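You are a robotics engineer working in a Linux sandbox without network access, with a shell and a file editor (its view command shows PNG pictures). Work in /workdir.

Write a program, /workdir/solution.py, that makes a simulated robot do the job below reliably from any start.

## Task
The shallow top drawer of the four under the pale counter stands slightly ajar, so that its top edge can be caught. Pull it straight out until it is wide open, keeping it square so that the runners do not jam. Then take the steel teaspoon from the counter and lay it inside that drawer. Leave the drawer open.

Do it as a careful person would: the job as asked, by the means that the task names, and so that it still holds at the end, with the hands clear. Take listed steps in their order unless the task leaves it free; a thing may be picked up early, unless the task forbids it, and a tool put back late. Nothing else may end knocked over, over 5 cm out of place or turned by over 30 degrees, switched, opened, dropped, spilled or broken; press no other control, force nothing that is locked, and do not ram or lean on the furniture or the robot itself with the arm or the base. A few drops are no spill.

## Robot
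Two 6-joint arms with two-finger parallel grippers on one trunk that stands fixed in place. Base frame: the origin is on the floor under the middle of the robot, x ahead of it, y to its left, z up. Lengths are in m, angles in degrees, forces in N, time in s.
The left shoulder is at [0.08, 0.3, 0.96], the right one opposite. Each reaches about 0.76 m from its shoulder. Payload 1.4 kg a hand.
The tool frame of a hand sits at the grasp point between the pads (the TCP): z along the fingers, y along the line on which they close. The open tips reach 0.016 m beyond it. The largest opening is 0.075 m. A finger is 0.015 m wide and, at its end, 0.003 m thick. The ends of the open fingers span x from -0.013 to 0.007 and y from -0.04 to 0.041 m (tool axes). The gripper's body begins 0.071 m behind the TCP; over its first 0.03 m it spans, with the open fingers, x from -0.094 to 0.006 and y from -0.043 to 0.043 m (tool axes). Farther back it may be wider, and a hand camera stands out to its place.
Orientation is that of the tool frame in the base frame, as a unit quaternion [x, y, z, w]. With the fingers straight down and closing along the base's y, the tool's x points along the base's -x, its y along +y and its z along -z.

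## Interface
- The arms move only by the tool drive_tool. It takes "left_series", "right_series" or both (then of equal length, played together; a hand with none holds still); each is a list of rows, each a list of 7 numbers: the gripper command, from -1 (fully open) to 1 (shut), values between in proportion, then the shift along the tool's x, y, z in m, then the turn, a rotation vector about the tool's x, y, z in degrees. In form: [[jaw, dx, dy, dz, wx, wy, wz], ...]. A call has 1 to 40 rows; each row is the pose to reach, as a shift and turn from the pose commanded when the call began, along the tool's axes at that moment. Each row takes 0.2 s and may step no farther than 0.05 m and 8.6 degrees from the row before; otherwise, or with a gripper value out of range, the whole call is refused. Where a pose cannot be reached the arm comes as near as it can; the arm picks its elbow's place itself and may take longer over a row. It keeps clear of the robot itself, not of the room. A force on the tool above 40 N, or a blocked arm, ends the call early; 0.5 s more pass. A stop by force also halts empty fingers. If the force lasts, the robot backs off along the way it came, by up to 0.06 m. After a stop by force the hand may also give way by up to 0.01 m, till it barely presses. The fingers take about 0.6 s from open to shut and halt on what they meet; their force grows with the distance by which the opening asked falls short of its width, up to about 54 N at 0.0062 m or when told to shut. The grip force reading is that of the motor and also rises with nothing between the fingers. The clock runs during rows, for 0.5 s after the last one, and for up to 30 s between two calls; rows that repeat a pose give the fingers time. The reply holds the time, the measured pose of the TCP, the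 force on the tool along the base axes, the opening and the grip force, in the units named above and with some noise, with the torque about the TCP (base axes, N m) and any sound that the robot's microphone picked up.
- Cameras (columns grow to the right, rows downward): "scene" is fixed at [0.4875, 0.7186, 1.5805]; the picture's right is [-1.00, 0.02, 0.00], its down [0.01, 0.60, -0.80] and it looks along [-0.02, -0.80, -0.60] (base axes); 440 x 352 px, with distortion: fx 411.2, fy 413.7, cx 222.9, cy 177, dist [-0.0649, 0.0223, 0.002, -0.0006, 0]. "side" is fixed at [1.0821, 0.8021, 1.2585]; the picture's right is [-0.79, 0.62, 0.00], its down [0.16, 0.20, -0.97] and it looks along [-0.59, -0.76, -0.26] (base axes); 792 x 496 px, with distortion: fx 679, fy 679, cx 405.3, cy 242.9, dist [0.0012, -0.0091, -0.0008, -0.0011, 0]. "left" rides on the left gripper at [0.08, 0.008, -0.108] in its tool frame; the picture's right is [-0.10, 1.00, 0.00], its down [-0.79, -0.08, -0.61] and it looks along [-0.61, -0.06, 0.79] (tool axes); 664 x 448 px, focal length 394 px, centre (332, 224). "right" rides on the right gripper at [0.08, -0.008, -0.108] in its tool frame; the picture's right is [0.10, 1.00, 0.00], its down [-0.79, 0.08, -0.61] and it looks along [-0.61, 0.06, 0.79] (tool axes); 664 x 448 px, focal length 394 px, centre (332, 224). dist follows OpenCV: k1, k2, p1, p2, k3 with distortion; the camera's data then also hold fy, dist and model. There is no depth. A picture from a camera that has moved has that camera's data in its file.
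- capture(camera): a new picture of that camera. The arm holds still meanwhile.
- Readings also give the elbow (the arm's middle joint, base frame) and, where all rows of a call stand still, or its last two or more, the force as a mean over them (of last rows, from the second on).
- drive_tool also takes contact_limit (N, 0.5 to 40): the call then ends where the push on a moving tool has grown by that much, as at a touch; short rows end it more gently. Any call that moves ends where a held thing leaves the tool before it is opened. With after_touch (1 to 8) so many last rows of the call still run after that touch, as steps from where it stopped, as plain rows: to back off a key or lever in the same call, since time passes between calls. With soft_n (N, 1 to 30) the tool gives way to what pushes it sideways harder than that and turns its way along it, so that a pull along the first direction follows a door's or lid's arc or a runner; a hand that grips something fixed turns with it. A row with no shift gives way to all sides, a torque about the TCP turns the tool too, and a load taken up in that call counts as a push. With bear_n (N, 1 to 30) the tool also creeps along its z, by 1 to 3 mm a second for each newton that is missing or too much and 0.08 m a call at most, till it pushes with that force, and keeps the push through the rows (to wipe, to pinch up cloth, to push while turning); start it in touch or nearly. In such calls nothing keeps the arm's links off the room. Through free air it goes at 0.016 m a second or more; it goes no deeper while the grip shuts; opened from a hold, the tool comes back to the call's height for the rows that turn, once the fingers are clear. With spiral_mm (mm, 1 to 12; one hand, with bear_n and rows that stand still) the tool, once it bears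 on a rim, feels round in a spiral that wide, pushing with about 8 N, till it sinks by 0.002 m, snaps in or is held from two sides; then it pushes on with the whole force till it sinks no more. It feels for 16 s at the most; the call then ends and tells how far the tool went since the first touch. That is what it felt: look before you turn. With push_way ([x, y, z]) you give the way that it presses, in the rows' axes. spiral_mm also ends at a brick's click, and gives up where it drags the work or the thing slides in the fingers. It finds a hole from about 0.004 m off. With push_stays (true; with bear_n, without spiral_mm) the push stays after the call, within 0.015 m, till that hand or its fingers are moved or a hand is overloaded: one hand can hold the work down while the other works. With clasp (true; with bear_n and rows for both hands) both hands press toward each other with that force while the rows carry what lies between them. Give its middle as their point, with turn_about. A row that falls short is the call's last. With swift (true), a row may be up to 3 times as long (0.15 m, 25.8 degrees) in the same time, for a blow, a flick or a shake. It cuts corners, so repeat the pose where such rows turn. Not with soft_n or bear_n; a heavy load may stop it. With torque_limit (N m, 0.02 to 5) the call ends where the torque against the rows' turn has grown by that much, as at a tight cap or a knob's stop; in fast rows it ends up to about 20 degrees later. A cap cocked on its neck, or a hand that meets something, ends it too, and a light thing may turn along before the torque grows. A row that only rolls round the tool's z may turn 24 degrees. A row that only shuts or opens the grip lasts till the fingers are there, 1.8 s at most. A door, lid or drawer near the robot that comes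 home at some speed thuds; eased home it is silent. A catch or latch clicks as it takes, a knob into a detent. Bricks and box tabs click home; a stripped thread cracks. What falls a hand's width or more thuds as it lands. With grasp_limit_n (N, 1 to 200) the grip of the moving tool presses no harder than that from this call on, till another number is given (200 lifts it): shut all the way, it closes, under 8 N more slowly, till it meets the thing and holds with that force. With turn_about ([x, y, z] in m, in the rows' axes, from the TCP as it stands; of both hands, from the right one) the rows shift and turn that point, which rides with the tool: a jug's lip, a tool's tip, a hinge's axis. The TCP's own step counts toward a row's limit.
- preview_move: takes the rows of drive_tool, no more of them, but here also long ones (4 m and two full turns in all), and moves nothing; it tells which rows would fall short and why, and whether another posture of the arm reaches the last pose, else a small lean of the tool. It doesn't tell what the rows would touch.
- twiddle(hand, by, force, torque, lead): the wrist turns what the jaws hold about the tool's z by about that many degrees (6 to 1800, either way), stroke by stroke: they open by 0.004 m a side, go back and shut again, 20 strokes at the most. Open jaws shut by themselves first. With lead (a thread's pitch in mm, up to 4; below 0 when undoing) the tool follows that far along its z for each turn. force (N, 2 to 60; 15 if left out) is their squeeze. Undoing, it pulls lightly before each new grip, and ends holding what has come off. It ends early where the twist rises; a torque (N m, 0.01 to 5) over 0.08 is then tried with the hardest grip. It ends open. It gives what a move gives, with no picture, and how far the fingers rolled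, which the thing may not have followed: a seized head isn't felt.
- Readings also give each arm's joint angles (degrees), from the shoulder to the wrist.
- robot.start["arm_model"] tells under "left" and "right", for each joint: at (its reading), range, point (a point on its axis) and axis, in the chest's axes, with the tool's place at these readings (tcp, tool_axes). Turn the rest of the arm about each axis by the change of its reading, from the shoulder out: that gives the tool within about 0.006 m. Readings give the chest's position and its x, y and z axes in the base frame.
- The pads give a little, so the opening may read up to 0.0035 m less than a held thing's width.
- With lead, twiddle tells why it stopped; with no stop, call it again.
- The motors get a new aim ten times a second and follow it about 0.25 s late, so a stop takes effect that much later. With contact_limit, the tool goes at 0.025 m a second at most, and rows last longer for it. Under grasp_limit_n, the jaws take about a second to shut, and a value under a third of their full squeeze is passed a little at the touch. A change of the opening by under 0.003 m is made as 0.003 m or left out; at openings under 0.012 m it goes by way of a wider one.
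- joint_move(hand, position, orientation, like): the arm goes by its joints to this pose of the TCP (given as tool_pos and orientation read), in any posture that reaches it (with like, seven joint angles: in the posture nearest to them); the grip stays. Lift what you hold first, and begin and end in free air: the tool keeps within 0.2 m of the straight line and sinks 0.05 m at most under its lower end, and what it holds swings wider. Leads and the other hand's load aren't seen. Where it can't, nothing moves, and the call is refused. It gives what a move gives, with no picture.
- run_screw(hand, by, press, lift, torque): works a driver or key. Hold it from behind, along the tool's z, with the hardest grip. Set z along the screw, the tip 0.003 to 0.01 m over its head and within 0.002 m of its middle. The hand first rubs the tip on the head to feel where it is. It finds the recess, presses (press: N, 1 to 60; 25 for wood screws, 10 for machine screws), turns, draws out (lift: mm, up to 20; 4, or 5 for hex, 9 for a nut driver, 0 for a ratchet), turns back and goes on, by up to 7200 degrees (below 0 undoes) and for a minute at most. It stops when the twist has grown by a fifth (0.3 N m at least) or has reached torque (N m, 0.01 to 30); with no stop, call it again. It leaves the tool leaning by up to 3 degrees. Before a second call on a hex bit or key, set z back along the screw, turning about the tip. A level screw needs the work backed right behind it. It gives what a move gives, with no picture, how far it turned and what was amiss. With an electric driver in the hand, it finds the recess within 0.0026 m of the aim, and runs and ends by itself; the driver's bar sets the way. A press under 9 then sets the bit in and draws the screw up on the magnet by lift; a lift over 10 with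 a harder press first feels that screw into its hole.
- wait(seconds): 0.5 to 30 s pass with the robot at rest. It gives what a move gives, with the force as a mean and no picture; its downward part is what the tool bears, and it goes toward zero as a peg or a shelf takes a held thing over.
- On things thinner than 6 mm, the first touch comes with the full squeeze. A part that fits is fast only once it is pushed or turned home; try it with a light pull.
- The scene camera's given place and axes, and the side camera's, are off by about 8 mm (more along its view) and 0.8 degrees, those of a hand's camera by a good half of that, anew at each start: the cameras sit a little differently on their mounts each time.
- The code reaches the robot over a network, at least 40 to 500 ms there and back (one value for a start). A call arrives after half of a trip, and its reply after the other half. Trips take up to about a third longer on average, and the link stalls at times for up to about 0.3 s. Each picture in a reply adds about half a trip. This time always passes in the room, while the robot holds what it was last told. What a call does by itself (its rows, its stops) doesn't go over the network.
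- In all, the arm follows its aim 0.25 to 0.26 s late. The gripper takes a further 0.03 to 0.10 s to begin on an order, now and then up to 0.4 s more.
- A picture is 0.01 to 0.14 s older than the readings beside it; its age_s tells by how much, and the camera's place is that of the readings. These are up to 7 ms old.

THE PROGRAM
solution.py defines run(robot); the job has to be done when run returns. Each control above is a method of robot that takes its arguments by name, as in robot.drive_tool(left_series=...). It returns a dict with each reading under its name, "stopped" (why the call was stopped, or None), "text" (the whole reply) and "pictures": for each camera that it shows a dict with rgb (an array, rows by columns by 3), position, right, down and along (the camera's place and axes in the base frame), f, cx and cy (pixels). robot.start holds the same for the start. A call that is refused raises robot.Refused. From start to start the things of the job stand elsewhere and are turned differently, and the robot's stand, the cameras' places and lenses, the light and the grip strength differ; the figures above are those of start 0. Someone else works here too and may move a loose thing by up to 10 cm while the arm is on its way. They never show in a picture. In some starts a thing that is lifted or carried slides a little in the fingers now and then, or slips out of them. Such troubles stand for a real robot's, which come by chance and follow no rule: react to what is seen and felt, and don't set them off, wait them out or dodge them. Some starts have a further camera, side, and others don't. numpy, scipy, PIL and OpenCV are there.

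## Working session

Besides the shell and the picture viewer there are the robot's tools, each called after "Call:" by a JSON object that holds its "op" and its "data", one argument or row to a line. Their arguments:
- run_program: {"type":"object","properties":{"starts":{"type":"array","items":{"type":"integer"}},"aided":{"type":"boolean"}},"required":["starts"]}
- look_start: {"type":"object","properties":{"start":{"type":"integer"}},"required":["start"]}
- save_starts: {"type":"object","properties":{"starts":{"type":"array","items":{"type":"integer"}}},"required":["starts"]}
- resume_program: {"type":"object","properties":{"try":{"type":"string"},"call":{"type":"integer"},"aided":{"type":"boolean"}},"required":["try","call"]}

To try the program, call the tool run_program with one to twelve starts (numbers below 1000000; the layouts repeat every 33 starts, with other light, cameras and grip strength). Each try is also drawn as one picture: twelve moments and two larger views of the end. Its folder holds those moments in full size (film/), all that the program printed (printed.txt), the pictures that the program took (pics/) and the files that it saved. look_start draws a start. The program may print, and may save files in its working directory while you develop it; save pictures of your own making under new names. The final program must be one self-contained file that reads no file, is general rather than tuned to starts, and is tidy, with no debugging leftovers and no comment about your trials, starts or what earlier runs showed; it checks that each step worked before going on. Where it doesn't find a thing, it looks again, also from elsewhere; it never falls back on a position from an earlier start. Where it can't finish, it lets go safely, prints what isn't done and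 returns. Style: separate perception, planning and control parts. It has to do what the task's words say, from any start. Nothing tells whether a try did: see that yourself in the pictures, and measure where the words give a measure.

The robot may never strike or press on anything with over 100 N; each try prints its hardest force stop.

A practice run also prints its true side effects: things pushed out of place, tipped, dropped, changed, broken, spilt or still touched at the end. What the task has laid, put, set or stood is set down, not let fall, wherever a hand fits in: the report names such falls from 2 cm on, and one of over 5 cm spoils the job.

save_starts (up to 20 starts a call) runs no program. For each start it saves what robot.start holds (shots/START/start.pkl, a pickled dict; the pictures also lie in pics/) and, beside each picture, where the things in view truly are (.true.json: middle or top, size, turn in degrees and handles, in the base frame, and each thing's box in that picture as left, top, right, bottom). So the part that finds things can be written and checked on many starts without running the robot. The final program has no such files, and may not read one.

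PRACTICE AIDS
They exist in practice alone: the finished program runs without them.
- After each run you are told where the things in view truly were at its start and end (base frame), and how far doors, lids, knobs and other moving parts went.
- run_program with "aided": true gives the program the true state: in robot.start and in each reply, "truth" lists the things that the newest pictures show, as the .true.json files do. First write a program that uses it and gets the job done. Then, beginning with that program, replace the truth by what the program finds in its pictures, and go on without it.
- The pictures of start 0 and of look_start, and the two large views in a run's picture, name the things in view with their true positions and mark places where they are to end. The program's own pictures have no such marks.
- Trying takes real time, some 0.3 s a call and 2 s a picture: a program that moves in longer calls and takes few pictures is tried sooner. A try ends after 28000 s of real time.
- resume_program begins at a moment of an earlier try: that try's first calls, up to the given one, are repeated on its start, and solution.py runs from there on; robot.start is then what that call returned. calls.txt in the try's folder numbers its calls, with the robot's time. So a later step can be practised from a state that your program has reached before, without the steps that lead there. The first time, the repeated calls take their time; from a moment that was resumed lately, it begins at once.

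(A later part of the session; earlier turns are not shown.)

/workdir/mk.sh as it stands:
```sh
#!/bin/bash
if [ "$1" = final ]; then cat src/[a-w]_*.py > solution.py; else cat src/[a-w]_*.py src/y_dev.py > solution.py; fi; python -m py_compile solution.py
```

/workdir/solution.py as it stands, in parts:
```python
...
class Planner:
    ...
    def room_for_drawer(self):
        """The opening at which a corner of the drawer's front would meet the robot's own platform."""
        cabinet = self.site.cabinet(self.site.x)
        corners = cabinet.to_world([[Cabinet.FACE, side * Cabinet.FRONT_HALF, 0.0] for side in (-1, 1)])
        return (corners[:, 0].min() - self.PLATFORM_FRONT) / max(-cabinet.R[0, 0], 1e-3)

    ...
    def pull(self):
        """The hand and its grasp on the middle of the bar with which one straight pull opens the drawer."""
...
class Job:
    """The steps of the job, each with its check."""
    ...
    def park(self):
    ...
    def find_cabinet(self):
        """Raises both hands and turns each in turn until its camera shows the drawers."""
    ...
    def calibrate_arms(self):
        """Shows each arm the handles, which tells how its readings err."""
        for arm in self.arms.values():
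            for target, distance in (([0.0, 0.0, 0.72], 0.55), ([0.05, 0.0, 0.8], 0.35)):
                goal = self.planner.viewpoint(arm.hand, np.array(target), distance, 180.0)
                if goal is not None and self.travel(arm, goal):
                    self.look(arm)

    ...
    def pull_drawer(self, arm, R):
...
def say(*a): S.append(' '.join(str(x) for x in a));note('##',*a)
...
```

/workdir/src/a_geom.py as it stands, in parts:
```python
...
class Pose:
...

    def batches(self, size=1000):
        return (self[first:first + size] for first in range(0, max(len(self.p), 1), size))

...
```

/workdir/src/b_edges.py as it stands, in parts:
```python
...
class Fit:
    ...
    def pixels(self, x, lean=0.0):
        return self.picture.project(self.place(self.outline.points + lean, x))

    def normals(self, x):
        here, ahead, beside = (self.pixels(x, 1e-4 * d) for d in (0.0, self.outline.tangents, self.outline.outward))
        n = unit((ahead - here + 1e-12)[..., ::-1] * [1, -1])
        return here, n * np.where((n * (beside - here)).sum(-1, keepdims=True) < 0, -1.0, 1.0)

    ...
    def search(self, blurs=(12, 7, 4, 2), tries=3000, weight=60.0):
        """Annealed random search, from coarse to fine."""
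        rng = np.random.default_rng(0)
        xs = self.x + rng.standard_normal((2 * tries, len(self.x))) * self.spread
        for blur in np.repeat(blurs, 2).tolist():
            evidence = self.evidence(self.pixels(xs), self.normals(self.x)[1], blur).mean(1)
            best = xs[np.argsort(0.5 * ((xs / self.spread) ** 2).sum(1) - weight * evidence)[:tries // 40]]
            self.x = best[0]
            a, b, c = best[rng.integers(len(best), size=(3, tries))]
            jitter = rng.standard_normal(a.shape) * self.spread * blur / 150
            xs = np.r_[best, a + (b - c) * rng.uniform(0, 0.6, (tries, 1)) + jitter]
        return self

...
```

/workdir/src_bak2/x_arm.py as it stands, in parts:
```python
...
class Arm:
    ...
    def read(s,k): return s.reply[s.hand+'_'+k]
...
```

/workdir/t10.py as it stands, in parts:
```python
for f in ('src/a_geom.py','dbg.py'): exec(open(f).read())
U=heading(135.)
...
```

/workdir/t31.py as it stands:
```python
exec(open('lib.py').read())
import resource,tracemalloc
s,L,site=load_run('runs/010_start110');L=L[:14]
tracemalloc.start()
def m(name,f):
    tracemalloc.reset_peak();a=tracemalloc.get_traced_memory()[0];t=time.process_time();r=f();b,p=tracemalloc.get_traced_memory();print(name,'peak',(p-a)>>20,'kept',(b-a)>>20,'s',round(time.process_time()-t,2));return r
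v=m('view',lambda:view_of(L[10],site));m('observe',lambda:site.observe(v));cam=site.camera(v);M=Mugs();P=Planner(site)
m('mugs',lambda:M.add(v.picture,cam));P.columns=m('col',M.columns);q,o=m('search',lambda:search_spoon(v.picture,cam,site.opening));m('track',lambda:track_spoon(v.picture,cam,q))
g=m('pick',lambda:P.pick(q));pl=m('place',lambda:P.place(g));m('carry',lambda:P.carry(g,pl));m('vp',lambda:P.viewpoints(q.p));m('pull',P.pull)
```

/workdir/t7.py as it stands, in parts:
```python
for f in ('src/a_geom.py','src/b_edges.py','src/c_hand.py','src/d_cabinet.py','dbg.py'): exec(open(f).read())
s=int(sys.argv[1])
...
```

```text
truly, parts that move: top tea counter drawer slides from 0 (shut) to 475 (open) mm: 50 at the start, 50 to 450.1 on the way, 450.1 at the end; dial turns from 0 (shut) to 355 (open) degrees: 0 at the start, 0 to 0 on the way, 0 at the end; electric cooking pot heat dial turns from 210 (shut) to 0 (open) degrees: 210 at the start, 210 to 210 on the way, 210 at the end; left tea counter cupboard door turns from 0 (shut) to 94 (open) degrees: 0 at the start, 0 to 0 on the way, 0 at the end; second tea counter drawer slides from 0 (shut) to 475 (open) mm: 0 at the start, 0 to 0 on the way, 0 at the end; kettle switch turns from 0 (shut) to 14 (open) degrees: 0 at the start, 0 to 0 on the way, 0 at the end; third tea counter drawer slides from 0 (shut) to 475 (open) mm: 0 at the start, 0 to 0 on the way, 0 at the end
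                                                                                                                                                                                                                                                                                                                                                                                                                                                                                                                                                                                                                                                                                                                                                                                                                                                                                                                                                                                                                                                                                                                                                                                                                                                                                                                                                                                                                                                                                                                                                                                                                                                                                                                                                                                                                                                                                                                                                                                                                                                                                                                                                                                                        
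pull_drawer 7 None 0.4628 goal 0.4630
find_spoon 9 (-0.084,0.298,0.91,55) mugs [-0.16 0.11 -0.2 0.26]
approach 11 True r [-0.0841 0.296 0.91 -128 27.5 0] 0.000
pinch 11 True 0.0052
carry 11 True [0.14 0.105 0.77 -138 30 0]
find_spoon 13 (0.145,0.103,0.77,43) mugs [-0.17 0.1 -0.2 0.26]
measure_drawer 14 None 0.4590 +-0.0018
MB 451 t 121.7 looks 15 todo ['draw the hands clear']

start 110: the program ran to its end; ended at 155 s after 65 calls; force stops 0; side effects: none; picture: runs/011_start110/film.png
truly, at the start (base frame, m): top tea counter drawer middle [0.886, -0.196, 0.787], slid to 0.05 (shut 0.0, open 0.475); teaspoon middle [0.542, -0.354, 0.917], turned -3.0 degrees; kitchen timer middle [0.361, -0.601, 0.927], turned -135.0 degrees; dial middle [0.361, -0.601, 0.958], turned to 0.0 degrees (shut 0.0, open 355.0); mug middle [0.699, -0.404, 0.957], turned -115.0 degrees; electric cooking pot heat dial middle [0.596, -0.61, 0.962], turned to 210.0 degrees (shut 210.0, open 0.0); mug middle [0.769, -0.263, 0.957], turned -155.0 degrees; left tea counter cupboard door middle [0.42, -0.454, 0.515], turned to 0.0 degrees (shut 0.0, open 94.0)
truly, at the end (base frame, m): top tea counter drawer middle [0.593, 0.097, 0.787], slid to 0.4649 (shut 0.0, open 0.475); teaspoon middle [0.56, -0.053, 0.775], turned -18.0 degrees; top tea counter drawer inside top [0.64, 0.05, 0.768], turned -135.0 degrees; dial middle [0.361, -0.601, 0.958], turned to 0.0 degrees (shut 0.0, open 355.0); kitchen timer middle [0.361, -0.601, 0.927], turned -135.0 degrees; electric cooking pot heat dial middle [0.596, -0.61, 0.962], turned to 210.0 degrees (shut 210.0, open 0.0); mug middle [0.699, -0.404, 0.957], turned -115.0 degrees
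truly, parts that move: top tea counter drawer slides from 0 (shut) to 475 (open) mm: 50 at the start, 49.2 to 465 on the way, 464.9 at the end; dial turns from 0 (shut) to 355 (open) degrees: 0 at the start, 0 to 0 on the way, 0 at the end; electric cooking pot heat dial turns from 210 (shut) to 0 (open) degrees: 210 at the start, 210 to 210 on the way, 210 at the end; left tea counter cupboard door turns from 0 (shut) to 94 (open) degrees: 0 at the start, 0 to 0 on the way, 0 at the end; second tea counter drawer slides from 0 (shut) to 475 (open) mm: 0 at the start, 0 to 0 on the way, 0 at the end; kettle switch turns from 0 (shut) to 14 (open) degrees: 0 at the start, 0 to 0 on the way, 0 at the end; third tea counter drawer slides from 0 (shut) to 475 (open) mm: 0 at the start, 0 to 0 on the way, 0 at the end
                                                                                                                                                                                                                                                                                                                                                                                                                                                                                                                                                                                                                                                                                                                                                                                                                                                                                                                                                                                                                                                                                                                                                                                                                                                                                                                                                                                                                                                                                                                                                                                                                                      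                                                                                                                                                                                                                                                                                                                                                                                                                                                                                                                                                            
pull_drawer 7 None 0.4685 goal 0.4630
find_spoon 11 (-0.063,0.357,0.91,-137) mugs [-0.17 0.11 -0.2 0.26]
approach 13 True r [-0.0617 0.36 0.91 -137 27.5 0] -0.000
pinch 13 True 0.0048
carry 13 True [0.14 0.135 0.77 -154 25 0]
find_spoon 15 (0.142,0.130,0.77,-153) mugs [-0.17 0.11 -0.2 0.26]
measure_drawer 16 None 0.4662 +-0.0016
MB 476 t 154.8 looks 17 todo ['draw the hands clear']

start 112: the program did not end by itself; ended at 92 s after 44 calls; force stops 0; side effects: none; picture: runs/011_start112/film.png
truly, at the start (base frame, m): top tea counter drawer middle [0.816, -0.196, 0.787], slid to 0.05 (shut 0.0, open 0.475); teaspoon middle [0.523, -0.287, 0.917], turned -138.0 degrees; kitchen timer middle [0.29, -0.601, 0.927], turned -135.0 degrees; dial middle [0.29, -0.601, 0.958], turned to 0.0 degrees (shut 0.0, open 355.0); mug middle [0.656, -0.376, 0.957], turned -115.0 degrees; electric cooking pot heat dial middle [0.525, -0.61, 0.962], turned to 210.0 degrees (shut 210.0, open 0.0); left tea counter cupboard door middle [0.349, -0.454, 0.515], turned to 0.0 degrees (shut 0.0, open 94.0); mug middle [0.727, -0.235, 0.957], turned -155.0 degrees
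truly, at the end (base frame, m): top tea counter drawer middle [0.526, 0.093, 0.787], slid to 0.4591 (shut 0.0, open 0.475); teaspoon middle [0.582, -0.227, 0.917], turned -138.0 degrees; top tea counter drawer inside top [0.573, 0.046, 0.768], turned -135.0 degrees; mug middle [0.656, -0.376, 0.957], turned -115.0 degrees; mug middle [0.727, -0.235, 0.957], turned -155.0 degrees; dial middle [0.29, -0.601, 0.958], turned to 0.0 degrees (shut 0.0, open 355.0); electric cooking pot heat dial middle [0.525, -0.61, 0.962], turned to 210.0 degrees (shut 210.0, open 0.0); kitchen timer middle [0.29, -0.601, 0.927], turned -135.0 degrees
truly, parts that move: top tea counter drawer slides from 0 (shut) to 475 (open) mm: 50 at the start, 50 to 459.1 on the way, 459.1 at the end; dial turns from 0 (shut) to 355 (open) degrees: 0 at the start, 0 to 0 on the way, 0 at the end; electric cooking pot heat dial turns from 210 (shut) to 0 (open) degrees: 210 at the start, 210 to 210 on the way, 210 at the end; left tea counter cupboard door turns from 0 (shut) to 94 (open) degrees: 0 at the start, 0 to 0 on the way, 0 at the end; second tea counter drawer slides from 0 (shut) to 475 (open) mm: 0 at the start, 0 to 0 on the way, 0 at the end; kettle switch turns from 0 (shut) to 14 (open) degrees: 0 at the start, 0 to 0 on the way, 0 at the end; third tea counter drawer slides from 0 (shut) to 475 (open) mm: 0 at the start, 0 to 0 on the way, 0 at the end
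0597 0.1  {'left hand out of reach, approached as far as the arm can': "row 4 (row 4: the arm would meet the robot's body; short by 0.003 m and 0.0 degrees)"}
## ! pull_drawer 59.6  {'left hand out of reach, approached as far as the arm can': "row 4 (row 4: the arm would meet the robot's bod
  look 7 pull_drawer innov [-0.2 -0.1  1. ] [ 0.1  0.  -0.1] share 0.75 39 open 0.4667
## pull_drawer 7 None 0.4667 goal 0.4630
  l t 63.9 n 13 at [ 0.5932 -0.1017  1.0814] q [-25.  -3.  86.  72.  89.   0.] F [-2.9, 0.2, -3.9] op 0.0597 0.1  
  r t 65.8 n 6 at [-0.0176  0.3344  1.0778] q [-2. 21. 57. 78. 89. -1.] F [-7.9, -0.5, -6.4] op 0.0749 0.1  
  look 8 sight_spoon innov [-4.  -2.1  2.5] [-0.2 -0.4 -0.4] share 0.98 62 open 0.4667
search_spoon 8 (-0.202,0.066,0.91,47) -5.6 
  r t 69.4 n 5 at [0.0006 0.1996 1.0744] q [12. 34. 41. 70. 89. -1.] F [-9.3, -1.8, -6.2] op 0.0749 0.1  
  look 9 sight_spoon innov [-1.1  0.8 -0. ] [ 0.1  0.1 -0.1] share 0.95 53 open 0.4667
search_spoon 9 (-0.212,-0.058,0.91,51) -5.2 
  r t 74.1 n 11 at [0.0002 0.4915 1.0815] q [-21.  -3.  84.  76.  90.  -2.] F [0.1, 1.5, -1.7] op 0.0749 0.0  
  look 10 sight_spoon innov [ 2.5  1.1 -1.7] [ 0.  -0.   0.1] share 0.66 21 open 0.4667
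search_spoon 10 (-0.052,0.276,0.91,86) 6.0 
  r t 78.1 n 7 at [0.0321 0.309  1.0579] q [ 8. 18. 65. 77. 99. 29.] F [-4.0, -1.5, -2.6] op 0.0749 0.1  
  look 11 sight_spoon innov [-0.4 -0.8  0.8] [-0.1  0.  -0. ] share 0.69 24 open 0.4667
search_spoon 11 (-0.052,0.272,0.91,86) 6.4 
## find_spoon 11 (-0.052,0.272,0.91,86) mugs [-0.17 0.07 -0.2 0.22]
  r t 81.5 n 1 at [0.0318 0.3083 1.0582] q [  8.  19.  64.  78. 100.  29.] F [-3.9, -0.7, -3.1] op 0.0502 0.0  
  r t 84.3 n 10 at [-0.039   0.3242  0.9835] q [ -5.  19.  83.  54.  74. -34.] F [1.8, 0.1, 1.3] op 0.0502 0.2  
  look 12 approach innov [-1.7 -0.8 -0.2] [ 0.1 -0.   0. ] share 0.62 20 open 0.4667
track_spoon 12 (-0.052,0.273,0.91,87) 
search_spoon 12 (-0.051,0.274,0.91,86) 6.9 
  r t 87.0 n 3 at [-0.0471  0.2932  0.9642] q [ -3.  23.  81.  50.  75. -33.] F [-3.1, -0.2, -1.7] op 0.0502 0.1  
  r t 87.9 n 1 at [-0.0488  0.2904  0.9614] q [ -2.  24.  80.  50.  75. -32.] F [-7.2, -0.2, -2.0] op 0.0502 0.1  
  look 13 approach innov [-1.5 -0.7 -0.3] [-0. -0. -0.] share 0.76 22 open 0.4667
track_spoon 13 None 
search_spoon 13 (-0.049,0.189,0.91,88) 4.6 
## approach 13 False r [-0.0523 0.273 0.91 -104 27.5 0] 0.000
  r t 91.5 n 6 at [0.0239 0.3482 1.0758] q [ 2. 13. 68. 77. 90. -1.] F [0.8, -1.4, -2.5] op 0.0502 0.2

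start 116: the program ran to its end; ended at 181 s after 81 calls; force stops 0; side effects: none; picture: runs/011_start116/film.png
truly, at the start (base frame, m): top tea counter drawer middle [0.851, -0.161, 0.787], slid to 0.05 (shut 0.0, open 0.475); teaspoon middle [0.631, -0.192, 0.917], turned 42.0 degrees; kitchen timer middle [0.325, -0.566, 0.927], turned -135.0 degrees; dial middle [0.325, -0.566, 0.958], turned to 0.0 degrees (shut 0.0, open 355.0); electric cooking pot heat dial middle [0.561, -0.575, 0.962], turned to 210.0 degrees (shut 210.0, open 0.0); left tea counter cupboard door middle [0.385, -0.418, 0.515], turned to 0.0 degrees (shut 0.0, open 94.0)
truly, at the end (base frame, m): top tea counter drawer middle [0.561, 0.129, 0.787], slid to 0.4605 (shut 0.0, open 0.475); teaspoon middle [0.581, 0.042, 0.775], turned 153.0 degrees; top tea counter drawer inside top [0.608, 0.082, 0.768], turned -135.0 degrees; dial middle [0.325, -0.566, 0.958], turned to 0.0 degrees (shut 0.0, open 355.0); kitchen timer middle [0.325, -0.566, 0.927], turned -135.0 degrees; electric cooking pot heat dial middle [0.561, -0.575, 0.962], turned to 210.0 degrees (shut 210.0, open 0.0); electric cooking pot lid middle [0.653, -0.667, 1.125], turned -135.0 degrees; electric cooking pot middle [0.653, -0.667, 1.005], turned -135.0 degrees
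truly, parts that move: top tea counter drawer slides from 0 (shut) to 475 (open) mm: 50 at the start, 50 to 460.5 on the way, 460.5 at the end; dial turns from 0 (shut) to 355 (open) degrees: 0 at the start, 0 to 0 on the way, 0 at the end; electric cooking pot heat dial turns from 210 (shut) to 0 (open) degrees: 210 at the start, 210 to 210 on the way, 210 at the end; left tea counter cupboard door turns from 0 (shut) to 94 (open) degrees: 0 at the start, 0 to 0 on the way, 0 at the end; second tea counter drawer slides from 0 (shut) to 475 (open) mm: 0 at the start, 0 to 0 on the way, 0 at the end; kettle switch turns from 0 (shut) to 14 (open) degrees: 0 at the start, 0 to 0 on the way, 0 at the end; third tea counter drawer slides from 0 (shut) to 475 (open) mm: 0 at the start, 0 to 0 on the way, 0 at the end
                                                                                                                                                                                                                                                                                                                                                                                                                                                                                                                                                                                                                                                                                                                                                                                                                                                                                                                                                                                                                                                                                                                                                                                                                                                                                                                                                                                                                                                                                                                                                                                                                                      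                                                                                                                                                
pull_drawer 7 None 0.4634 goal 0.4630
find_spoon 9 (-0.061,0.178,0.91,-93) mugs [-0.16 -0.06 -0.2 0.08]
approach 11 True r [-0.0585 0.175 0.91 -99.1 35 0] -0.000
pinch 11 True 0.0044
! carry 95.6 stopped in row 8 (right hand): the held thing left the tool; the commanded pose is now the {'stopped in row 8 (right hand)': 'the held thing left the tool; the commanded pose is now the measured one'}
carry 11 False [0.1 0.06 0.77 -106 35 0]
find_spoon 13 (0.086,0.145,0.77,24) mugs [-0.16 -0.06 -0.2 0.08]
approach 15 True l [0.0799 0.142 0.77 -161 32.5 0] 0.000
pinch 15 True 0.0053
carry 15 True [0.14 0.045 0.77 -161 30 0]
find_spoon 17 (0.142,0.045,0.77,18) mugs [-0.16 -0.06 -0.2 0.08]
measure_drawer 18 None 0.4627 +-0.0016
MB 397 t 181.2 looks 19 todo ['draw the hands clear']

start 117: the program ran to its end; ended at 163 s after 66 calls; force stops 0; side effects: none; picture: runs/011_start117/film.png
truly, at the start (base frame, m): top tea counter drawer middle [0.816, -0.126, 0.787], slid to 0.05 (shut 0.0, open 0.475); teaspoon middle [0.619, -0.095, 0.917], turned 27.0 degrees; kitchen timer middle [0.29, -0.53, 0.927], turned -135.0 degrees; dial middle [0.29, -0.53, 0.958], turned to 0.0 degrees (shut 0.0, open 355.0); electric cooking pot heat dial middle [0.525, -0.539, 0.962], turned to 210.0 degrees (shut 210.0, open 0.0); left tea counter cupboard door middle [0.349, -0.383, 0.515], turned to 0.0 degrees (shut 0.0, open 94.0); mug middle [0.728, -0.234, 0.957], turned -115.0 degrees
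truly, at the end (base frame, m): top tea counter drawer middle [0.528, 0.162, 0.787], slid to 0.4567 (shut 0.0, open 0.475); teaspoon middle [0.548, 0.028, 0.775], turned 19.0 degrees; top tea counter drawer inside top [0.575, 0.115, 0.768], turned -135.0 degrees; dial middle [0.29, -0.53, 0.958], turned to 0.0 degrees (shut 0.0, open 355.0); kitchen timer middle [0.29, -0.53, 0.927], turned -135.0 degrees; electric cooking pot heat dial middle [0.525, -0.539, 0.962], turned to 210.0 degrees (shut 210.0, open 0.0); electric cooking pot lid middle [0.617, -0.631, 1.125], turned -135.0 degrees; electric cooking pot middle [0.617, -0.631, 1.005], turned -135.0 degrees
truly, parts that move: top tea counter drawer slides from 0 (shut) to 475 (open) mm: 50 at the start, 50 to 456.8 on the way, 456.7 at the end; dial turns from 0 (shut) to 355 (open) degrees: 0 at the start, 0 to 0 on the way, 0 at the end; electric cooking pot heat dial turns from 210 (shut) to 0 (open) degrees: 210 at the start, 210 to 210 on the way, 210 at the end; left tea counter cupboard door turns from 0 (shut) to 94 (open) degrees: 0 at the start, 0 to 0 on the way, 0 at the end; second tea counter drawer slides from 0 (shut) to 475 (open) mm: 0 at the start, 0 to 0 on the way, 0 at the end; kettle switch turns from 0 (shut) to 14 (open) degrees: 0 at the start, 0 to 0 on the way, 0 at the end; third tea counter drawer slides from 0 (shut) to 475 (open) mm: 0 at the start, 0 to 0 on the way, 0 at the end
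                                                                                                                                                                                                                                                                                                                                                                                                                                                                                                                                                                                                                                                                                                                                                                                                                                                                                                                                                                                                                                                                                                                                                                                                                                                                                                                                                                                                                                                                                                                                                                                                                                                                                                                                                                                                                                                                                                                                                                                                                                                                 
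pull_drawer 7 None 0.4661 goal 0.4630
find_spoon 9 (-0.033,0.118,0.91,-107) mugs [-0.16 -0.03 -0.2 0.12]
approach 10 False r [-0.0334 0.118 0.91 -110 37.5 0] -0.000
find_spoon 12 (-0.086,0.183,0.91,-105) mugs [-0.16 -0.03 -0.21 0.12]
approach 14 True r [-0.0889 0.173 0.91 -108 30 0] -0.000
pinch 14 True 0.0045
carry 14 True [0.1 0.075 0.77 -116 30 0]
find_spoon 16 (0.110,0.080,0.77,-114) mugs [-0.16 -0.03 -0.21 0.12]
measure_drawer 17 None 0.4598 +-0.0017
MB 391 t 162.7 looks 18 todo ['draw the hands clear']

start 119: the program ran to its end; ended at 147 s after 65 calls; force stops 0; side effects: none; picture: runs/011_start119/film.png
truly, at the start (base frame, m): top tea counter drawer middle [0.851, -0.161, 0.787], slid to 0.05 (shut 0.0, open 0.475); teaspoon middle [0.416, -0.409, 0.917], turned 31.0 degrees; kitchen timer middle [0.325, -0.566, 0.927], turned -135.0 degrees; dial middle [0.325, -0.566, 0.958], turned to 0.0 degrees (shut 0.0, open 355.0); mug middle [0.587, -0.445, 0.957], turned -115.0 degrees; mug middle [0.658, -0.304, 0.957], turned -155.0 degrees; electric cooking pot heat dial middle [0.561, -0.575, 0.962], turned to 210.0 degrees (shut 210.0, open 0.0); left tea counter cupboard door middle [0.385, -0.418, 0.515], turned to 0.0 degrees (shut 0.0, open 94.0)
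truly, at the end (base frame, m): top tea counter drawer middle [0.561, 0.129, 0.787], slid to 0.4598 (shut 0.0, open 0.475); teaspoon middle [0.526, 0.037, 0.775], turned 33.0 degrees; top tea counter drawer inside top [0.608, 0.082, 0.768], turned -135.0 degrees; dial middle [0.325, -0.566, 0.958], turned to 0.0 degrees (shut 0.0, open 355.0); kitchen timer middle [0.325, -0.566, 0.927], turned -135.0 degrees; mug middle [0.587, -0.445, 0.957], turned -115.0 degrees; electric cooking pot heat dial middle [0.561, -0.575, 0.962], turned to 210.0 degrees (shut 210.0, open 0.0); mug middle [0.658, -0.304, 0.957], turned -155.0 degrees; electric cooking pot lid middle [0.653, -0.667, 1.125], turned -135.0 degrees; electric cooking pot middle [0.653, -0.667, 1.005], turned -135.0 degrees
truly, parts that move: top tea counter drawer slides from 0 (shut) to 475 (open) mm: 50 at the start, 50 to 459.8 on the way, 459.8 at the end; dial turns from 0 (shut) to 355 (open) degrees: 0 at the start, 0 to 0 on the way, 0 at the end; electric cooking pot heat dial turns from 210 (shut) to 0 (open) degrees: 210 at the start, 210 to 210 on the way, 210 at the end; left tea counter cupboard door turns from 0 (shut) to 94 (open) degrees: 0 at the start, 0 to 0 on the way, 0 at the end; second tea counter drawer slides from 0 (shut) to 475 (open) mm: 0 at the start, 0 to 0 on the way, 0 at the end; kettle switch turns from 0 (shut) to 14 (open) degrees: 0 at the start, 0 to 0 on the way, 0 at the end; third tea counter drawer slides from 0 (shut) to 475 (open) mm: 0 at the start, 0 to 0 on the way, 0 at the end
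                                                                                                                                                                                                                                                                                                                                                                                                                                                                                                                                                                                                                                                                                                                                                                                                                                                                                                                                                                                                                                                                                                                                                                                                                                                                                                                                                                                                                                                                                                                                                                                                                                                                                                                                                                                                                                                                                                                                                                                                                                                                                                                                                                                                   
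pull_drawer 7 None 0.4632 goal 0.4630
find_spoon 11 (-0.064,0.487,0.91,-103) mugs [-0.17 0.22 -0.2 0.37]
approach 13 True r [-0.0632 0.482 0.91 -112 27.5 0] -0.000
pinch 13 True 0.002
carry 13 True [0.18 0.09 0.77 -129 30 0]
find_spoon 15 (0.181,0.090,0.77,-101) mugs [-0.17 0.22 -0.2 0.37]
measure_drawer 16 None 0.4631 +-0.0017
MB 514 t 146.9 looks 17 todo ['draw the hands clear']

start 120: the program ran to its end; ended at 121 s after 62 calls; force stops 0; side effects: none; picture: runs/011_start120/film.png
truly, at the start (base frame, m): top tea counter drawer middle [0.886, -0.126, 0.787], slid to 0.05 (shut 0.0, open 0.475); teaspoon middle [0.697, -0.134, 0.917], turned -106.0 degrees; kitchen timer middle [0.361, -0.53, 0.927], turned -135.0 degrees; dial middle [0.361, -0.53, 0.958], turned to 0.0 degrees (shut 0.0, open 355.0); electric cooking pot heat dial middle [0.596, -0.539, 0.962], turned to 210.0 degrees (shut 210.0, open 0.0); left tea counter cupboard door middle [0.42, -0.383, 0.515], turned to 0.0 degrees (shut 0.0, open 94.0)
truly, at the end (base frame, m): top tea counter drawer middle [0.598, 0.162, 0.787], slid to 0.4574 (shut 0.0, open 0.475); teaspoon middle [0.598, 0.111, 0.775], turned -146.0 degrees; top tea counter drawer inside top [0.645, 0.116, 0.768], turned -135.0 degrees; dial middle [0.361, -0.53, 0.958], turned to 0.0 degrees (shut 0.0, open 355.0); kitchen timer middle [0.361, -0.53, 0.927], turned -135.0 degrees; electric cooking pot heat dial middle [0.596, -0.539, 0.962], turned to 210.0 degrees (shut 210.0, open 0.0); electric cooking pot lid middle [0.688, -0.631, 1.125], turned -135.0 degrees; electric cooking pot middle [0.688, -0.631, 1.005], turned -135.0 degrees; induction plate heat dial middle [0.155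, -0.805, 0.947], turned to 210.0 degrees (shut 210.0, open 0.0)
truly, parts that move: top tea counter drawer slides from 0 (shut) to 475 (open) mm: 50 at the start, 50 to 457.4 on the way, 457.4 at the end; dial turns from 0 (shut) to 355 (open) degrees: 0 at the start, 0 to 0 on the way, 0 at the end; electric cooking pot heat dial turns from 210 (shut) to 0 (open) degrees: 210 at the start, 210 to 210 on the way, 210 at the end; left tea counter cupboard door turns from 0 (shut) to 94 (open) degrees: 0 at the start, 0 to 0 on the way, 0 at the end; induction plate heat dial turns from 210 (shut) to 0 (open) degrees: 210 at the start, 210 to 210 on the way, 210 at the end; second tea counter drawer slides from 0 (shut) to 475 (open) mm: 0 at the start, 0 to 0 on the way, 0 at the end; kettle switch turns from 0 (shut) to 14 (open) degrees: 0 at the start, 0 to 0 on the way, 0 at the end; third tea counter drawer slides from 0 (shut) to 475 (open) mm: 0 at the start, 0 to 0 on the way, 0 at the end
                                                                                                                                                                                                                                                                                                                                                                                                                                                                                                                                                                                                                                                                                                                                                                                                                                                                                                                                                                                                                                                                                                                                                                                                                                                                                                                                                                                                                                       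                                                                                                                                                                                                                                                                                                                                                                                                                                                                                                                                                                                                                                                                                                                                                              
pull_drawer 7 None 0.4653 goal 0.4630
find_spoon 9 (-0.065,0.138,0.91,119) mugs [-0.16 -0.09 -0.2 0.06]
approach 11 True r [-0.0712 0.154 0.91 -112 47.5 0] 0.015
pinch 11 True 0.0072
carry 11 True [0.18 0.06 0.77 -113 45 0]
find_spoon 13 (0.183,0.037,0.77,80) mugs [-0.16 -0.09 -0.2 0.06]
measure_drawer 14 None 0.4600 +-0.0015
MB 415 t 121.5 looks 15 todo ['draw the hands clear']

start 121: the program ran to its end; ended at 178 s after 72 calls; force stops 0; side effects: none; picture: runs/011_start121/film.png
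truly, at the start (base frame, m): top tea counter drawer middle [0.851, -0.232, 0.787], slid to 0.05 (shut 0.0, open 0.475); teaspoon middle [0.528, -0.303, 0.917], turned -130.0 degrees; mug middle [0.603, -0.501, 0.957], turned -115.0 degrees; mug middle [0.673, -0.359, 0.957], turned -155.0 degrees; kitchen timer middle [0.325, -0.636, 0.927], turned -135.0 degrees; dial middle [0.325, -0.636, 0.958], turned to 0.0 degrees (shut 0.0, open 355.0); electric cooking pot heat dial middle [0.561, -0.645, 0.962], turned to 210.0 degrees (shut 210.0, open 0.0); left tea counter cupboard door middle [0.385, -0.489, 0.515], turned to 0.0 degrees (shut 0.0, open 94.0)
truly, at the end (base frame, m): top tea counter drawer middle [0.56, 0.059, 0.787], slid to 0.4616 (shut 0.0, open 0.475); teaspoon middle [0.58, -0.051, 0.775], turned -124.0 degrees; top tea counter drawer inside top [0.607, 0.012, 0.768], turned -135.0 degrees; dial middle [0.325, -0.636, 0.958], turned to 0.0 degrees (shut 0.0, open 355.0); kitchen timer middle [0.325, -0.636, 0.927], turned -135.0 degrees; mug middle [0.603, -0.501, 0.957], turned -115.0 degrees; electric cooking pot heat dial middle [0.561, -0.645, 0.962], turned to 210.0 degrees (shut 210.0, open 0.0); mug middle [0.673, -0.359, 0.957], turned -155.0 degrees; electric cooking pot lid middle [0.653, -0.738, 1.125], turned -135.0 degrees
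truly, parts that move: top tea counter drawer slides from 0 (shut) to 475 (open) mm: 50 at the start, 50 to 461.6 on the way, 461.6 at the end; dial turns from 0 (shut) to 355 (open) degrees: 0 at the start, 0 to 0 on the way, 0 at the end; electric cooking pot heat dial turns from 210 (shut) to 0 (open) degrees: 210 at the start, 210 to 210 on the way, 210 at the end; left tea counter cupboard door turns from 0 (shut) to 94 (open) degrees: 0 at the start, 0 to 0 on the way, 0 at the end; second tea counter drawer slides from 0 (shut) to 475 (open) mm: 0 at the start, 0 to 0 on the way, 0 at the end; kettle switch turns from 0 (shut) to 14 (open) degrees: 0 at the start, 0 to 0 on the way, 0 at the end; third tea counter drawer slides from 0 (shut) to 475 (open) mm: 0 at the start, 0 to 0 on the way, 0 at the end
                                                                                                                                                                                                                                                                                                                                                                                                                                                                                                                                                                                                                                                                                                                                                                                                                                                                                                                                                                                                                                                                                                                                                                                                                                                                                                                                                                                                                                                                                                                                                                                                                                      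                                                                                                                                                                                                                                                                                                                                                                                                                                    
pull_drawer 7 None 0.4679 goal 0.4630
find_spoon 11 (-0.016,0.280,0.91,95) mugs [-0.17 0.2 -0.21 0.35]
approach 12 False r [-0.0159 0.28 0.91 -95.8 27.5 0] 0.000
find_spoon 14 (-0.069,0.328,0.91,96) mugs [-0.17 0.2 -0.21 0.35]
approach 16 True r [-0.0677 0.32 0.91 -94.3 27.5 0] 0.000
pinch 16 True 0.0019
carry 16 True [0.14 0.06 0.77 -93.2 25 0]
find_spoon 18 (0.132,0.063,0.77,96) mugs [-0.17 0.2 -0.21 0.35]
measure_drawer 19 None 0.4639 +-0.0021
MB 482 t 178.0 looks 20 todo ['draw the hands clear']

start 122: the program ran to its end; ended at 140 s after 60 calls; force stops 0; side effects: none; picture: runs/011_start122/film.png
truly, at the start (base frame, m): top tea counter drawer middle [0.78, -0.161, 0.787], slid to 0.05 (shut 0.0, open 0.475); teaspoon middle [0.543, -0.197, 0.917], turned -40.0 degrees; kitchen timer middle [0.255, -0.566, 0.927], turned -135.0 degrees; dial middle [0.255, -0.566, 0.958], turned to 0.0 degrees (shut 0.0, open 355.0); electric cooking pot heat dial middle [0.49, -0.575, 0.962], turned to 210.0 degrees (shut 210.0, open 0.0); left tea counter cupboard door middle [0.314, -0.418, 0.515], turned to 0.0 degrees (shut 0.0, open 94.0); mug middle [0.7, -0.262, 0.957], turned -115.0 degrees
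truly, at the end (base frame, m): top tea counter drawer middle [0.521, 0.098, 0.787], slid to 0.4163 (shut 0.0, open 0.475); teaspoon middle [0.442, -0.036, 0.775], turned -48.0 degrees; top tea counter drawer inside top [0.568, 0.051, 0.768], turned -135.0 degrees; dial middle [0.255, -0.566, 0.958], turned to 0.0 degrees (shut 0.0, open 355.0); kitchen timer middle [0.255, -0.566, 0.927], turned -135.0 degrees; electric cooking pot heat dial middle [0.49, -0.575, 0.962], turned to 210.0 degrees (shut 210.0, open 0.0); electric cooking pot lid middle [0.582, -0.667, 1.125], turned -135.0 degrees; electric cooking pot middle [0.582, -0.667, 1.005], turned -135.0 degrees; mug middle [0.7, -0.262, 0.957], turned -115.0 degrees
truly, parts that move: top tea counter drawer slides from 0 (shut) to 475 (open) mm: 50 at the start, 50 to 416.3 on the way, 416.3 at the end; dial turns from 0 (shut) to 355 (open) degrees: 0 at the start, 0 to 0 on the way, 0 at the end; electric cooking pot heat dial turns from 210 (shut) to 0 (open) degrees: 210 at the start, 210 to 210 on the way, 210 at the end; left tea counter cupboard door turns from 0 (shut) to 94 (open) degrees: 0 at the start, 0 to 0 on the way, 0 at the end; second tea counter drawer slides from 0 (shut) to 475 (open) mm: 0 at the start, 0 to 0 on the way, 0 at the end; kettle switch turns from 0 (shut) to 14 (open) degrees: 0 at the start, 0 to 0 on the way, 0 at the end; third tea counter drawer slides from 0 (shut) to 475 (open) mm: 0 at the start, 0 to 0 on the way, 0 at the end
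                                                                                                                                                                                                                                                                                                                                                                                                                                                                                                                                                                                                                                                                                                                                                                                                                                                                                                                                                                                                                                                                                                                                                                                                                                                                                                                                                                                                                                                                                                                                                                                                                                                                                                                                                                                                                                                                                                                                                                                                                                                                                                                                                                                                  
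pull_drawer 7 None 0.4187 goal 0.4209
find_spoon 9 (-0.049,0.193,0.91,-176) mugs [-0.2 0.11 -0.16 -0.04]
approach 11 True r [-0.0491 0.197 0.91 -163 27.5 0] -0.000
pinch 11 True 0.0021
carry 11 True [0.14 0.15 0.77 -160 25 0]
find_spoon 13 (0.139,0.149,0.77,176) mugs [-0.2 0.11 -0.16 -0.04]
measure_drawer 14 None 0.4177 +-0.0013
MB 446 t 139.8 looks 15 todo ['draw the hands clear']

start 123: the program ran to its end; ended at 139 s after 64 calls; force stops 0; side effects: none; picture: runs/011_start123/film.png
truly, at the start (base frame, m): top tea counter drawer middle [0.922, -0.09, 0.787], slid to 0.05 (shut 0.0, open 0.475); teaspoon middle [0.51, -0.315, 0.917], turned -134.0 degrees; kitchen timer middle [0.396, -0.495, 0.927], turned -135.0 degrees; dial middle [0.396, -0.495, 0.958], turned to 0.0 degrees (shut 0.0, open 355.0); electric cooking pot heat dial middle [0.631, -0.504, 0.962], turned to 210.0 degrees (shut 210.0, open 0.0); left tea counter cupboard door middle [0.455, -0.348, 0.515], turned to 0.0 degrees (shut 0.0, open 94.0); mug middle [0.719, -0.314, 0.957], turned -115.0 degrees
truly, at the end (base frame, m): top tea counter drawer middle [0.633, 0.199, 0.787], slid to 0.4588 (shut 0.0, open 0.475); teaspoon middle [0.541, 0.106, 0.775], turned 174.0 degrees; top tea counter drawer inside top [0.68, 0.152, 0.768], turned -135.0 degrees; dial middle [0.396, -0.495, 0.958], turned to 0.0 degrees (shut 0.0, open 355.0); kitchen timer middle [0.396, -0.495, 0.927], turned -135.0 degrees; electric cooking pot heat dial middle [0.631, -0.504, 0.962], turned to 210.0 degrees (shut 210.0, open 0.0); induction plate heat dial middle [0.19, -0.77, 0.947], turned to 210.0 degrees (shut 210.0, open 0.0); electric cooking pot lid middle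 [0.723, -0.596, 1.125], turned -135.0 degrees; mug middle [0.719, -0.314, 0.957], turned -115.0 degrees; electric cooking pot middle [0.723, -0.596, 1.005], turned -135.0 degrees; induction plate middle [0.371, -0.838, 0.942], turned -135.0 degrees
truly, parts that move: top tea counter drawer slides from 0 (shut) to 475 (open) mm: 50 at the start, 50 to 458.8 on the way, 458.8 at the end; dial turns from 0 (shut) to 355 (open) degrees: 0 at the start, 0 to 0 on the way, 0 at the end; electric cooking pot heat dial turns from 210 (shut) to 0 (open) degrees: 210 at the start, 210 to 210 on the way, 210 at the end; left tea counter cupboard door turns from 0 (shut) to 94 (open) degrees: 0 at the start, 0 to 0 on the way, 0 at the end; induction plate heat dial turns from 210 (shut) to 0 (open) degrees: 210 at the start, 210 to 210 on the way, 210 at the end; second tea counter drawer slides from 0 (shut) to 475 (open) mm: 0 at the start, 0 to 0 on the way, 0 at the end; kettle switch turns from 0 (shut) to 14 (open) degrees: 0 at the start, 0 to 0 on the way, 0 at the end; third tea counter drawer slides from 0 (shut) to 475 (open) mm: 0 at the start, 0 to 0 on the way, 0 at the end
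                                                                                                                                                                                                                                                                                                                                                                                                                                                                                                                                                                                                                                                                                                                                                                                                                                                                                                                                                                                                                                                                                                                                                                                                                                                                                                                                                                                                                                                                                                                                                                                                                                                                                                                                                                                                                                                                                                                                                                                                                                                                                                                                                                                                    
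pull_drawer 7 None 0.4653 goal 0.4630
find_spoon 11 (-0.061,0.450,0.91,91) mugs [-0.17 0.13 -0.21 0.28]
approach 13 True r [-0.0615 0.448 0.91 -97 27.5 0] 0.000
pinch 13 True 0.0018
carry 13 True [0.22 0.135 0.77 -155 40 15]
find_spoon 15 (0.219,0.128,0.77,35) mugs [-0.17 0.13 -0.21 0.28]
measure_drawer 16 None 0.4628 +-0.0019
MB 421 t 138.8 looks 17 todo ['draw the hands clear']
```

View /workdir/runs/011_start122/film.png

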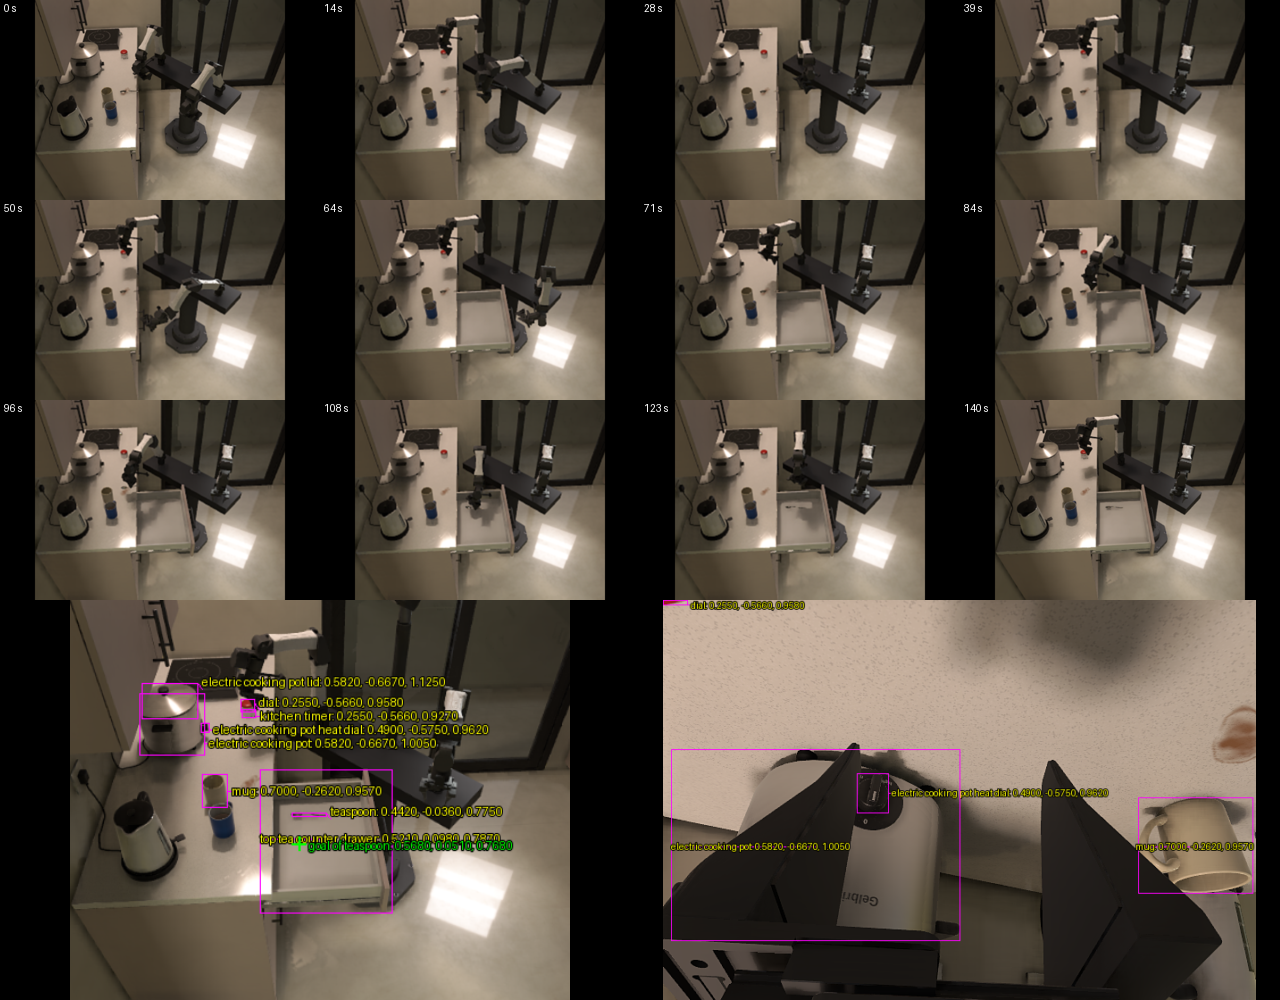

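```bash
cd /workdir && python - <<'E'
def sub(f,a,b):
    s=open(f).read();assert s.count(a)==1,(f,a,s.count(a));open(f,'w').write(s.replace(a,b))
sub('src/b_edges.py','''            evidence = self.evidence(self.pixels(xs), self.normals(self.x)[1], blur).mean(1)
''','''            normals = self.normals(self.x)[1]
            evidence = np.concatenate([self.evidence(self.pixels(batch), normals, blur).mean(1)
                                       for batch in np.array_split(xs, len(xs) // 250)])
''')
sub('src/a_geom.py','size=1000','size=500')
E
python t35.py; echo; python t31.py; grep -n "stop\|pull\|block" runs/005_start12/printed.txt | head -20; sed -n 1,200p runs/005_start12/calls.txt | cut -c1-200 | head -40
```

```text
(80, 80)
(97, 99)
(149, 159) (184, 189) (191, 191) (191, 191) (192, 191) (200, 200) (182, 200) (189, 200) (150, 200) (194, 200) (194, 200) (194, 200) (175, 200) (192, 200) 
view peak 46 kept 10 s 0.06
observe peak 28 kept 20 s 0.52
mugs peak 11 kept 0 s 0.29
col peak 1 kept 0 s 0.0
search peak 11 kept 0 s 0.8
track peak 7 kept 0 s 0.18
pick peak 10 kept 0 s 0.61
place peak 28 kept 1 s 0.21
carry peak 7 kept 0 s 1.43
vp peak 7 kept 0 s 0.29
pull peak 0 kept 0 s 0.03
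24:l pull t 47.7 at [0.5061 0.1125 0.7923] err [ 74.8 -74.8  -1.4] [-1.   0.9  0.1] F [4.5, -3.5, 0.0] op 0.0115 57.9 None {'left hand out of reach, approached as far as the arm can': 'row 11 (row 11: joint 4 at its end (1 is at the shoulder); short by 0.01 m and 0.0 degrees)'}
32:l pull t 60.8 at [0.4533 0.1695 0.8555] err [ 16.6 -17.9   1.3] [4.8 6.3 1.7] F [3.6, -10.1, 6.1] op 0.0223 58.2 None 
34:l stop t 62.5 at [0.4368 0.1852 0.8554] err [-2.4  1.6 -0.1] [ 0.2  0.9 -0.1] F [2.0, -8.8, 7.9] op 0.0218 57.7 None 
36:l stop t 64.2 at [0.4218 0.1993 0.855 ] err [-0.9 -0.  -0.4] [ 0.1  0.2 -0. ] F [1.2, -9.1, 7.7] op 0.0218 58.1 None 
38:l stop t 65.8 at [0.4055 0.2145 0.8552] err [-2.2  1.1  0.2] [ 0.2  0.6 -0. ] F [0.6, -11.6, 5.3] op 0.0214 58.1 None 
1 1.2 s drive_tool
2 3.0 s drive_tool
3 3.1 s capture
4 4.4 s drive_tool
5 4.5 s capture
6 5.7 s drive_tool
7 5.8 s capture
8 7.3 s drive_tool
9 7.4 s capture
10 9.5 s drive_tool
11 11.7 s drive_tool
12 11.8 s capture
13 13.4 s drive_tool
14 13.5 s capture
15 16.2 s drive_tool
16 16.3 s capture
17 20.2 s drive_tool
18 20.3 s capture
19 22.5 s drive_tool
20 22.6 s capture
21 24.3 s drive_tool
22 24.4 s capture
23 26.3 s drive_tool
24 26.4 s capture
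25 29.0 s drive_tool
26 31.2 s drive_tool
27 31.3 s capture
28 32.6 s drive_tool
29 32.7 s capture
30 34.0 s drive_tool
31 34.1 s capture
32 35.7 s drive_tool
33 35.8 s capture
34 36.0 s capture
35 40.5 s drive_tool
36 40.6 s capture
37 41.6 s drive_tool
38 41.7 s capture
39 43.3 s drive_tool
40 43.4 s capture
```

```bash
cd /workdir && ./mk.sh && cat >> solution.py <<'E'
def do(job):
    job.find_cabinet();job.calibrate_arms()
    plan=job.planner.pull();say('room',job.planner.room_for_drawer())
    Planner.wide_open=lambda s:0.455
    job.pull_drawer(job.arms[plan[0]],plan[1].R);job.park()
Job.do=do
E
```

```text
(no output)
```

Call:
{"op": "run_program", "data": {
  "starts": [12,23],
  "aided": true
}}

```text
start 12: the program ran to its end; ended at 62 s after 29 calls; force stops 1, the hardest at 49 N; side effects: none; picture: runs/012_start12/film.png
truly, at the start (base frame, m): top tea counter drawer middle [0.78, -0.161, 0.787], slid to 0.05 (shut 0.0, open 0.475); teaspoon middle [0.536, -0.263, 0.917], turned 40.0 degrees; kitchen timer middle [0.255, -0.566, 0.927], turned -135.0 degrees; dial middle [0.255, -0.566, 0.958], turned to 0.0 degrees (shut 0.0, open 355.0); electric cooking pot heat dial middle [0.49, -0.575, 0.962], turned to 210.0 degrees (shut 210.0, open 0.0); left tea counter cupboard door middle [0.314, -0.418, 0.515], turned to 0.0 degrees (shut 0.0, open 94.0); mug middle [0.685, -0.359, 0.957], turned -115.0 degrees
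truly, at the end (base frame, m): top tea counter drawer middle [0.518, 0.102, 0.787], slid to 0.4214 (shut 0.0, open 0.475); teaspoon middle [0.536, -0.263, 0.917], turned 40.0 degrees; top tea counter drawer inside top [0.565, 0.055, 0.768], turned -135.0 degrees; dial middle [0.255, -0.566, 0.958], turned to 0.0 degrees (shut 0.0, open 355.0); kitchen timer middle [0.255, -0.566, 0.927], turned -135.0 degrees; electric cooking pot heat dial middle [0.49, -0.575, 0.962], turned to 210.0 degrees (shut 210.0, open 0.0); electric cooking pot lid middle [0.582, -0.667, 1.125], turned -135.0 degrees; electric cooking pot middle [0.582, -0.667, 1.005], turned -135.0 degrees; mug middle [0.685, -0.359, 0.957], turned -115.0 degrees
truly, parts that move: top tea counter drawer slides from 0 (shut) to 475 (open) mm: 50 at the start, 50 to 430.3 on the way, 421.4 at the end; dial turns from 0 (shut) to 355 (open) degrees: 0 at the start, 0 to 0 on the way, 0 at the end; electric cooking pot heat dial turns from 210 (shut) to 0 (open) degrees: 210 at the start, 210 to 210 on the way, 210 at the end; left tea counter cupboard door turns from 0 (shut) to 94 (open) degrees: 0 at the start, 0 to 0 on the way, 0 at the end; second tea counter drawer slides from 0 (shut) to 475 (open) mm: 0 at the start, 0 to 0 on the way, 0 at the end; kettle switch turns from 0 (shut) to 14 (open) degrees: 0 at the start, 0 to 0 on the way, 0 at the end; third tea counter drawer slides from 0 (shut) to 475 (open) mm: 0 at the start, 0 to 0 on the way, 0 at the end
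                                                                                                                                                                                                                                                                                                                                                                                                                                                                                                                                                                                                                                                                                                                                                                                                                                                                                                                                                                                                                                                                                                                                                                                                                                                                                                                                                                                                                                                                                                                                                                                                                                                                                                                                                                                                                                                                                                                                                                                                                                                                                                                                                                                                             
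room 0.43539811161293823
! pull_drawer 52.9 stopped in row 6 (left hand): the force on the tool passed its limit at 49 N (the readings {'stopped in row 6 (left hand)': 'the force on the tool passed its limit at 49 N (the readings are from after 
pull_drawer 7 None 0.4246 goal 0.4550
MB 156 t 61.5 looks 8 todo ['open the top drawer wide', 'lay the teaspoon in the drawer']

start 23: the program ran to its end; ended at 66 s after 29 calls; force stops 0; side effects: none; picture: runs/012_start23/film.png
truly, at the start (base frame, m): top tea counter drawer middle [0.78, -0.161, 0.787], slid to 0.05 (shut 0.0, open 0.475); teaspoon middle [0.543, -0.197, 0.917], turned -40.0 degrees; kitchen timer middle [0.255, -0.566, 0.927], turned -135.0 degrees; dial middle [0.255, -0.566, 0.958], turned to 0.0 degrees (shut 0.0, open 355.0); electric cooking pot heat dial middle [0.49, -0.575, 0.962], turned to 210.0 degrees (shut 210.0, open 0.0); left tea counter cupboard door middle [0.314, -0.418, 0.515], turned to 0.0 degrees (shut 0.0, open 94.0); mug middle [0.7, -0.262, 0.957], turned -115.0 degrees
truly, at the end (base frame, m): top tea counter drawer middle [0.511, 0.108, 0.787], slid to 0.4306 (shut 0.0, open 0.475); teaspoon middle [0.543, -0.197, 0.917], turned -40.0 degrees; top tea counter drawer inside top [0.558, 0.061, 0.768], turned -135.0 degrees; dial middle [0.255, -0.566, 0.958], turned to 0.0 degrees (shut 0.0, open 355.0); kitchen timer middle [0.255, -0.566, 0.927], turned -135.0 degrees; electric cooking pot heat dial middle [0.49, -0.575, 0.962], turned to 210.0 degrees (shut 210.0, open 0.0); electric cooking pot lid middle [0.582, -0.667, 1.125], turned -135.0 degrees; electric cooking pot middle [0.582, -0.667, 1.005], turned -135.0 degrees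; mug middle [0.7, -0.262, 0.957], turned -115.0 degrees
truly, parts that move: top tea counter drawer slides from 0 (shut) to 475 (open) mm: 50 at the start, 50 to 430.8 on the way, 430.6 at the end; dial turns from 0 (shut) to 355 (open) degrees: 0 at the start, 0 to 0 on the way, 0 at the end; electric cooking pot heat dial turns from 210 (shut) to 0 (open) degrees: 210 at the start, 210 to 210 on the way, 210 at the end; left tea counter cupboard door turns from 0 (shut) to 94 (open) degrees: 0 at the start, 0 to 0 on the way, 0 at the end; second tea counter drawer slides from 0 (shut) to 475 (open) mm: 0 at the start, 0 to 0 on the way, 0 at the end; kettle switch turns from 0 (shut) to 14 (open) degrees: 0 at the start, 0 to 0 on the way, 0 at the end; third tea counter drawer slides from 0 (shut) to 475 (open) mm: 0 at the start, 0 to 0 on the way, 0 at the end
                                                                                                                                                                                                                                                                                                                                                                                                                                                                                                                                                                                                                                                                                                                                                                                                                                                                                                                                                                                                                                                                                                                                                                                                                                                                                                                                                                                                                                                                                                                                                                             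                                                                                                                                                                                                                                                                                                                                                                                                                                                                                                                                                                                         
room 0.436834731095414
! pull_drawer 59.4  {'left hand out of reach, approached as far as the arm can': "row 1 (row 1: the arm would meet the robot's bod
! pull_drawer 61.8  {'left hand out of reach, approached as far as the arm can': "row 1 (row 1: the arm would meet the robot's bod
pull_drawer 7 None 0.4378 goal 0.4550
MB 158 t 66.1 looks 8 todo ['open the top drawer wide', 'lay the teaspoon in the drawer']
```

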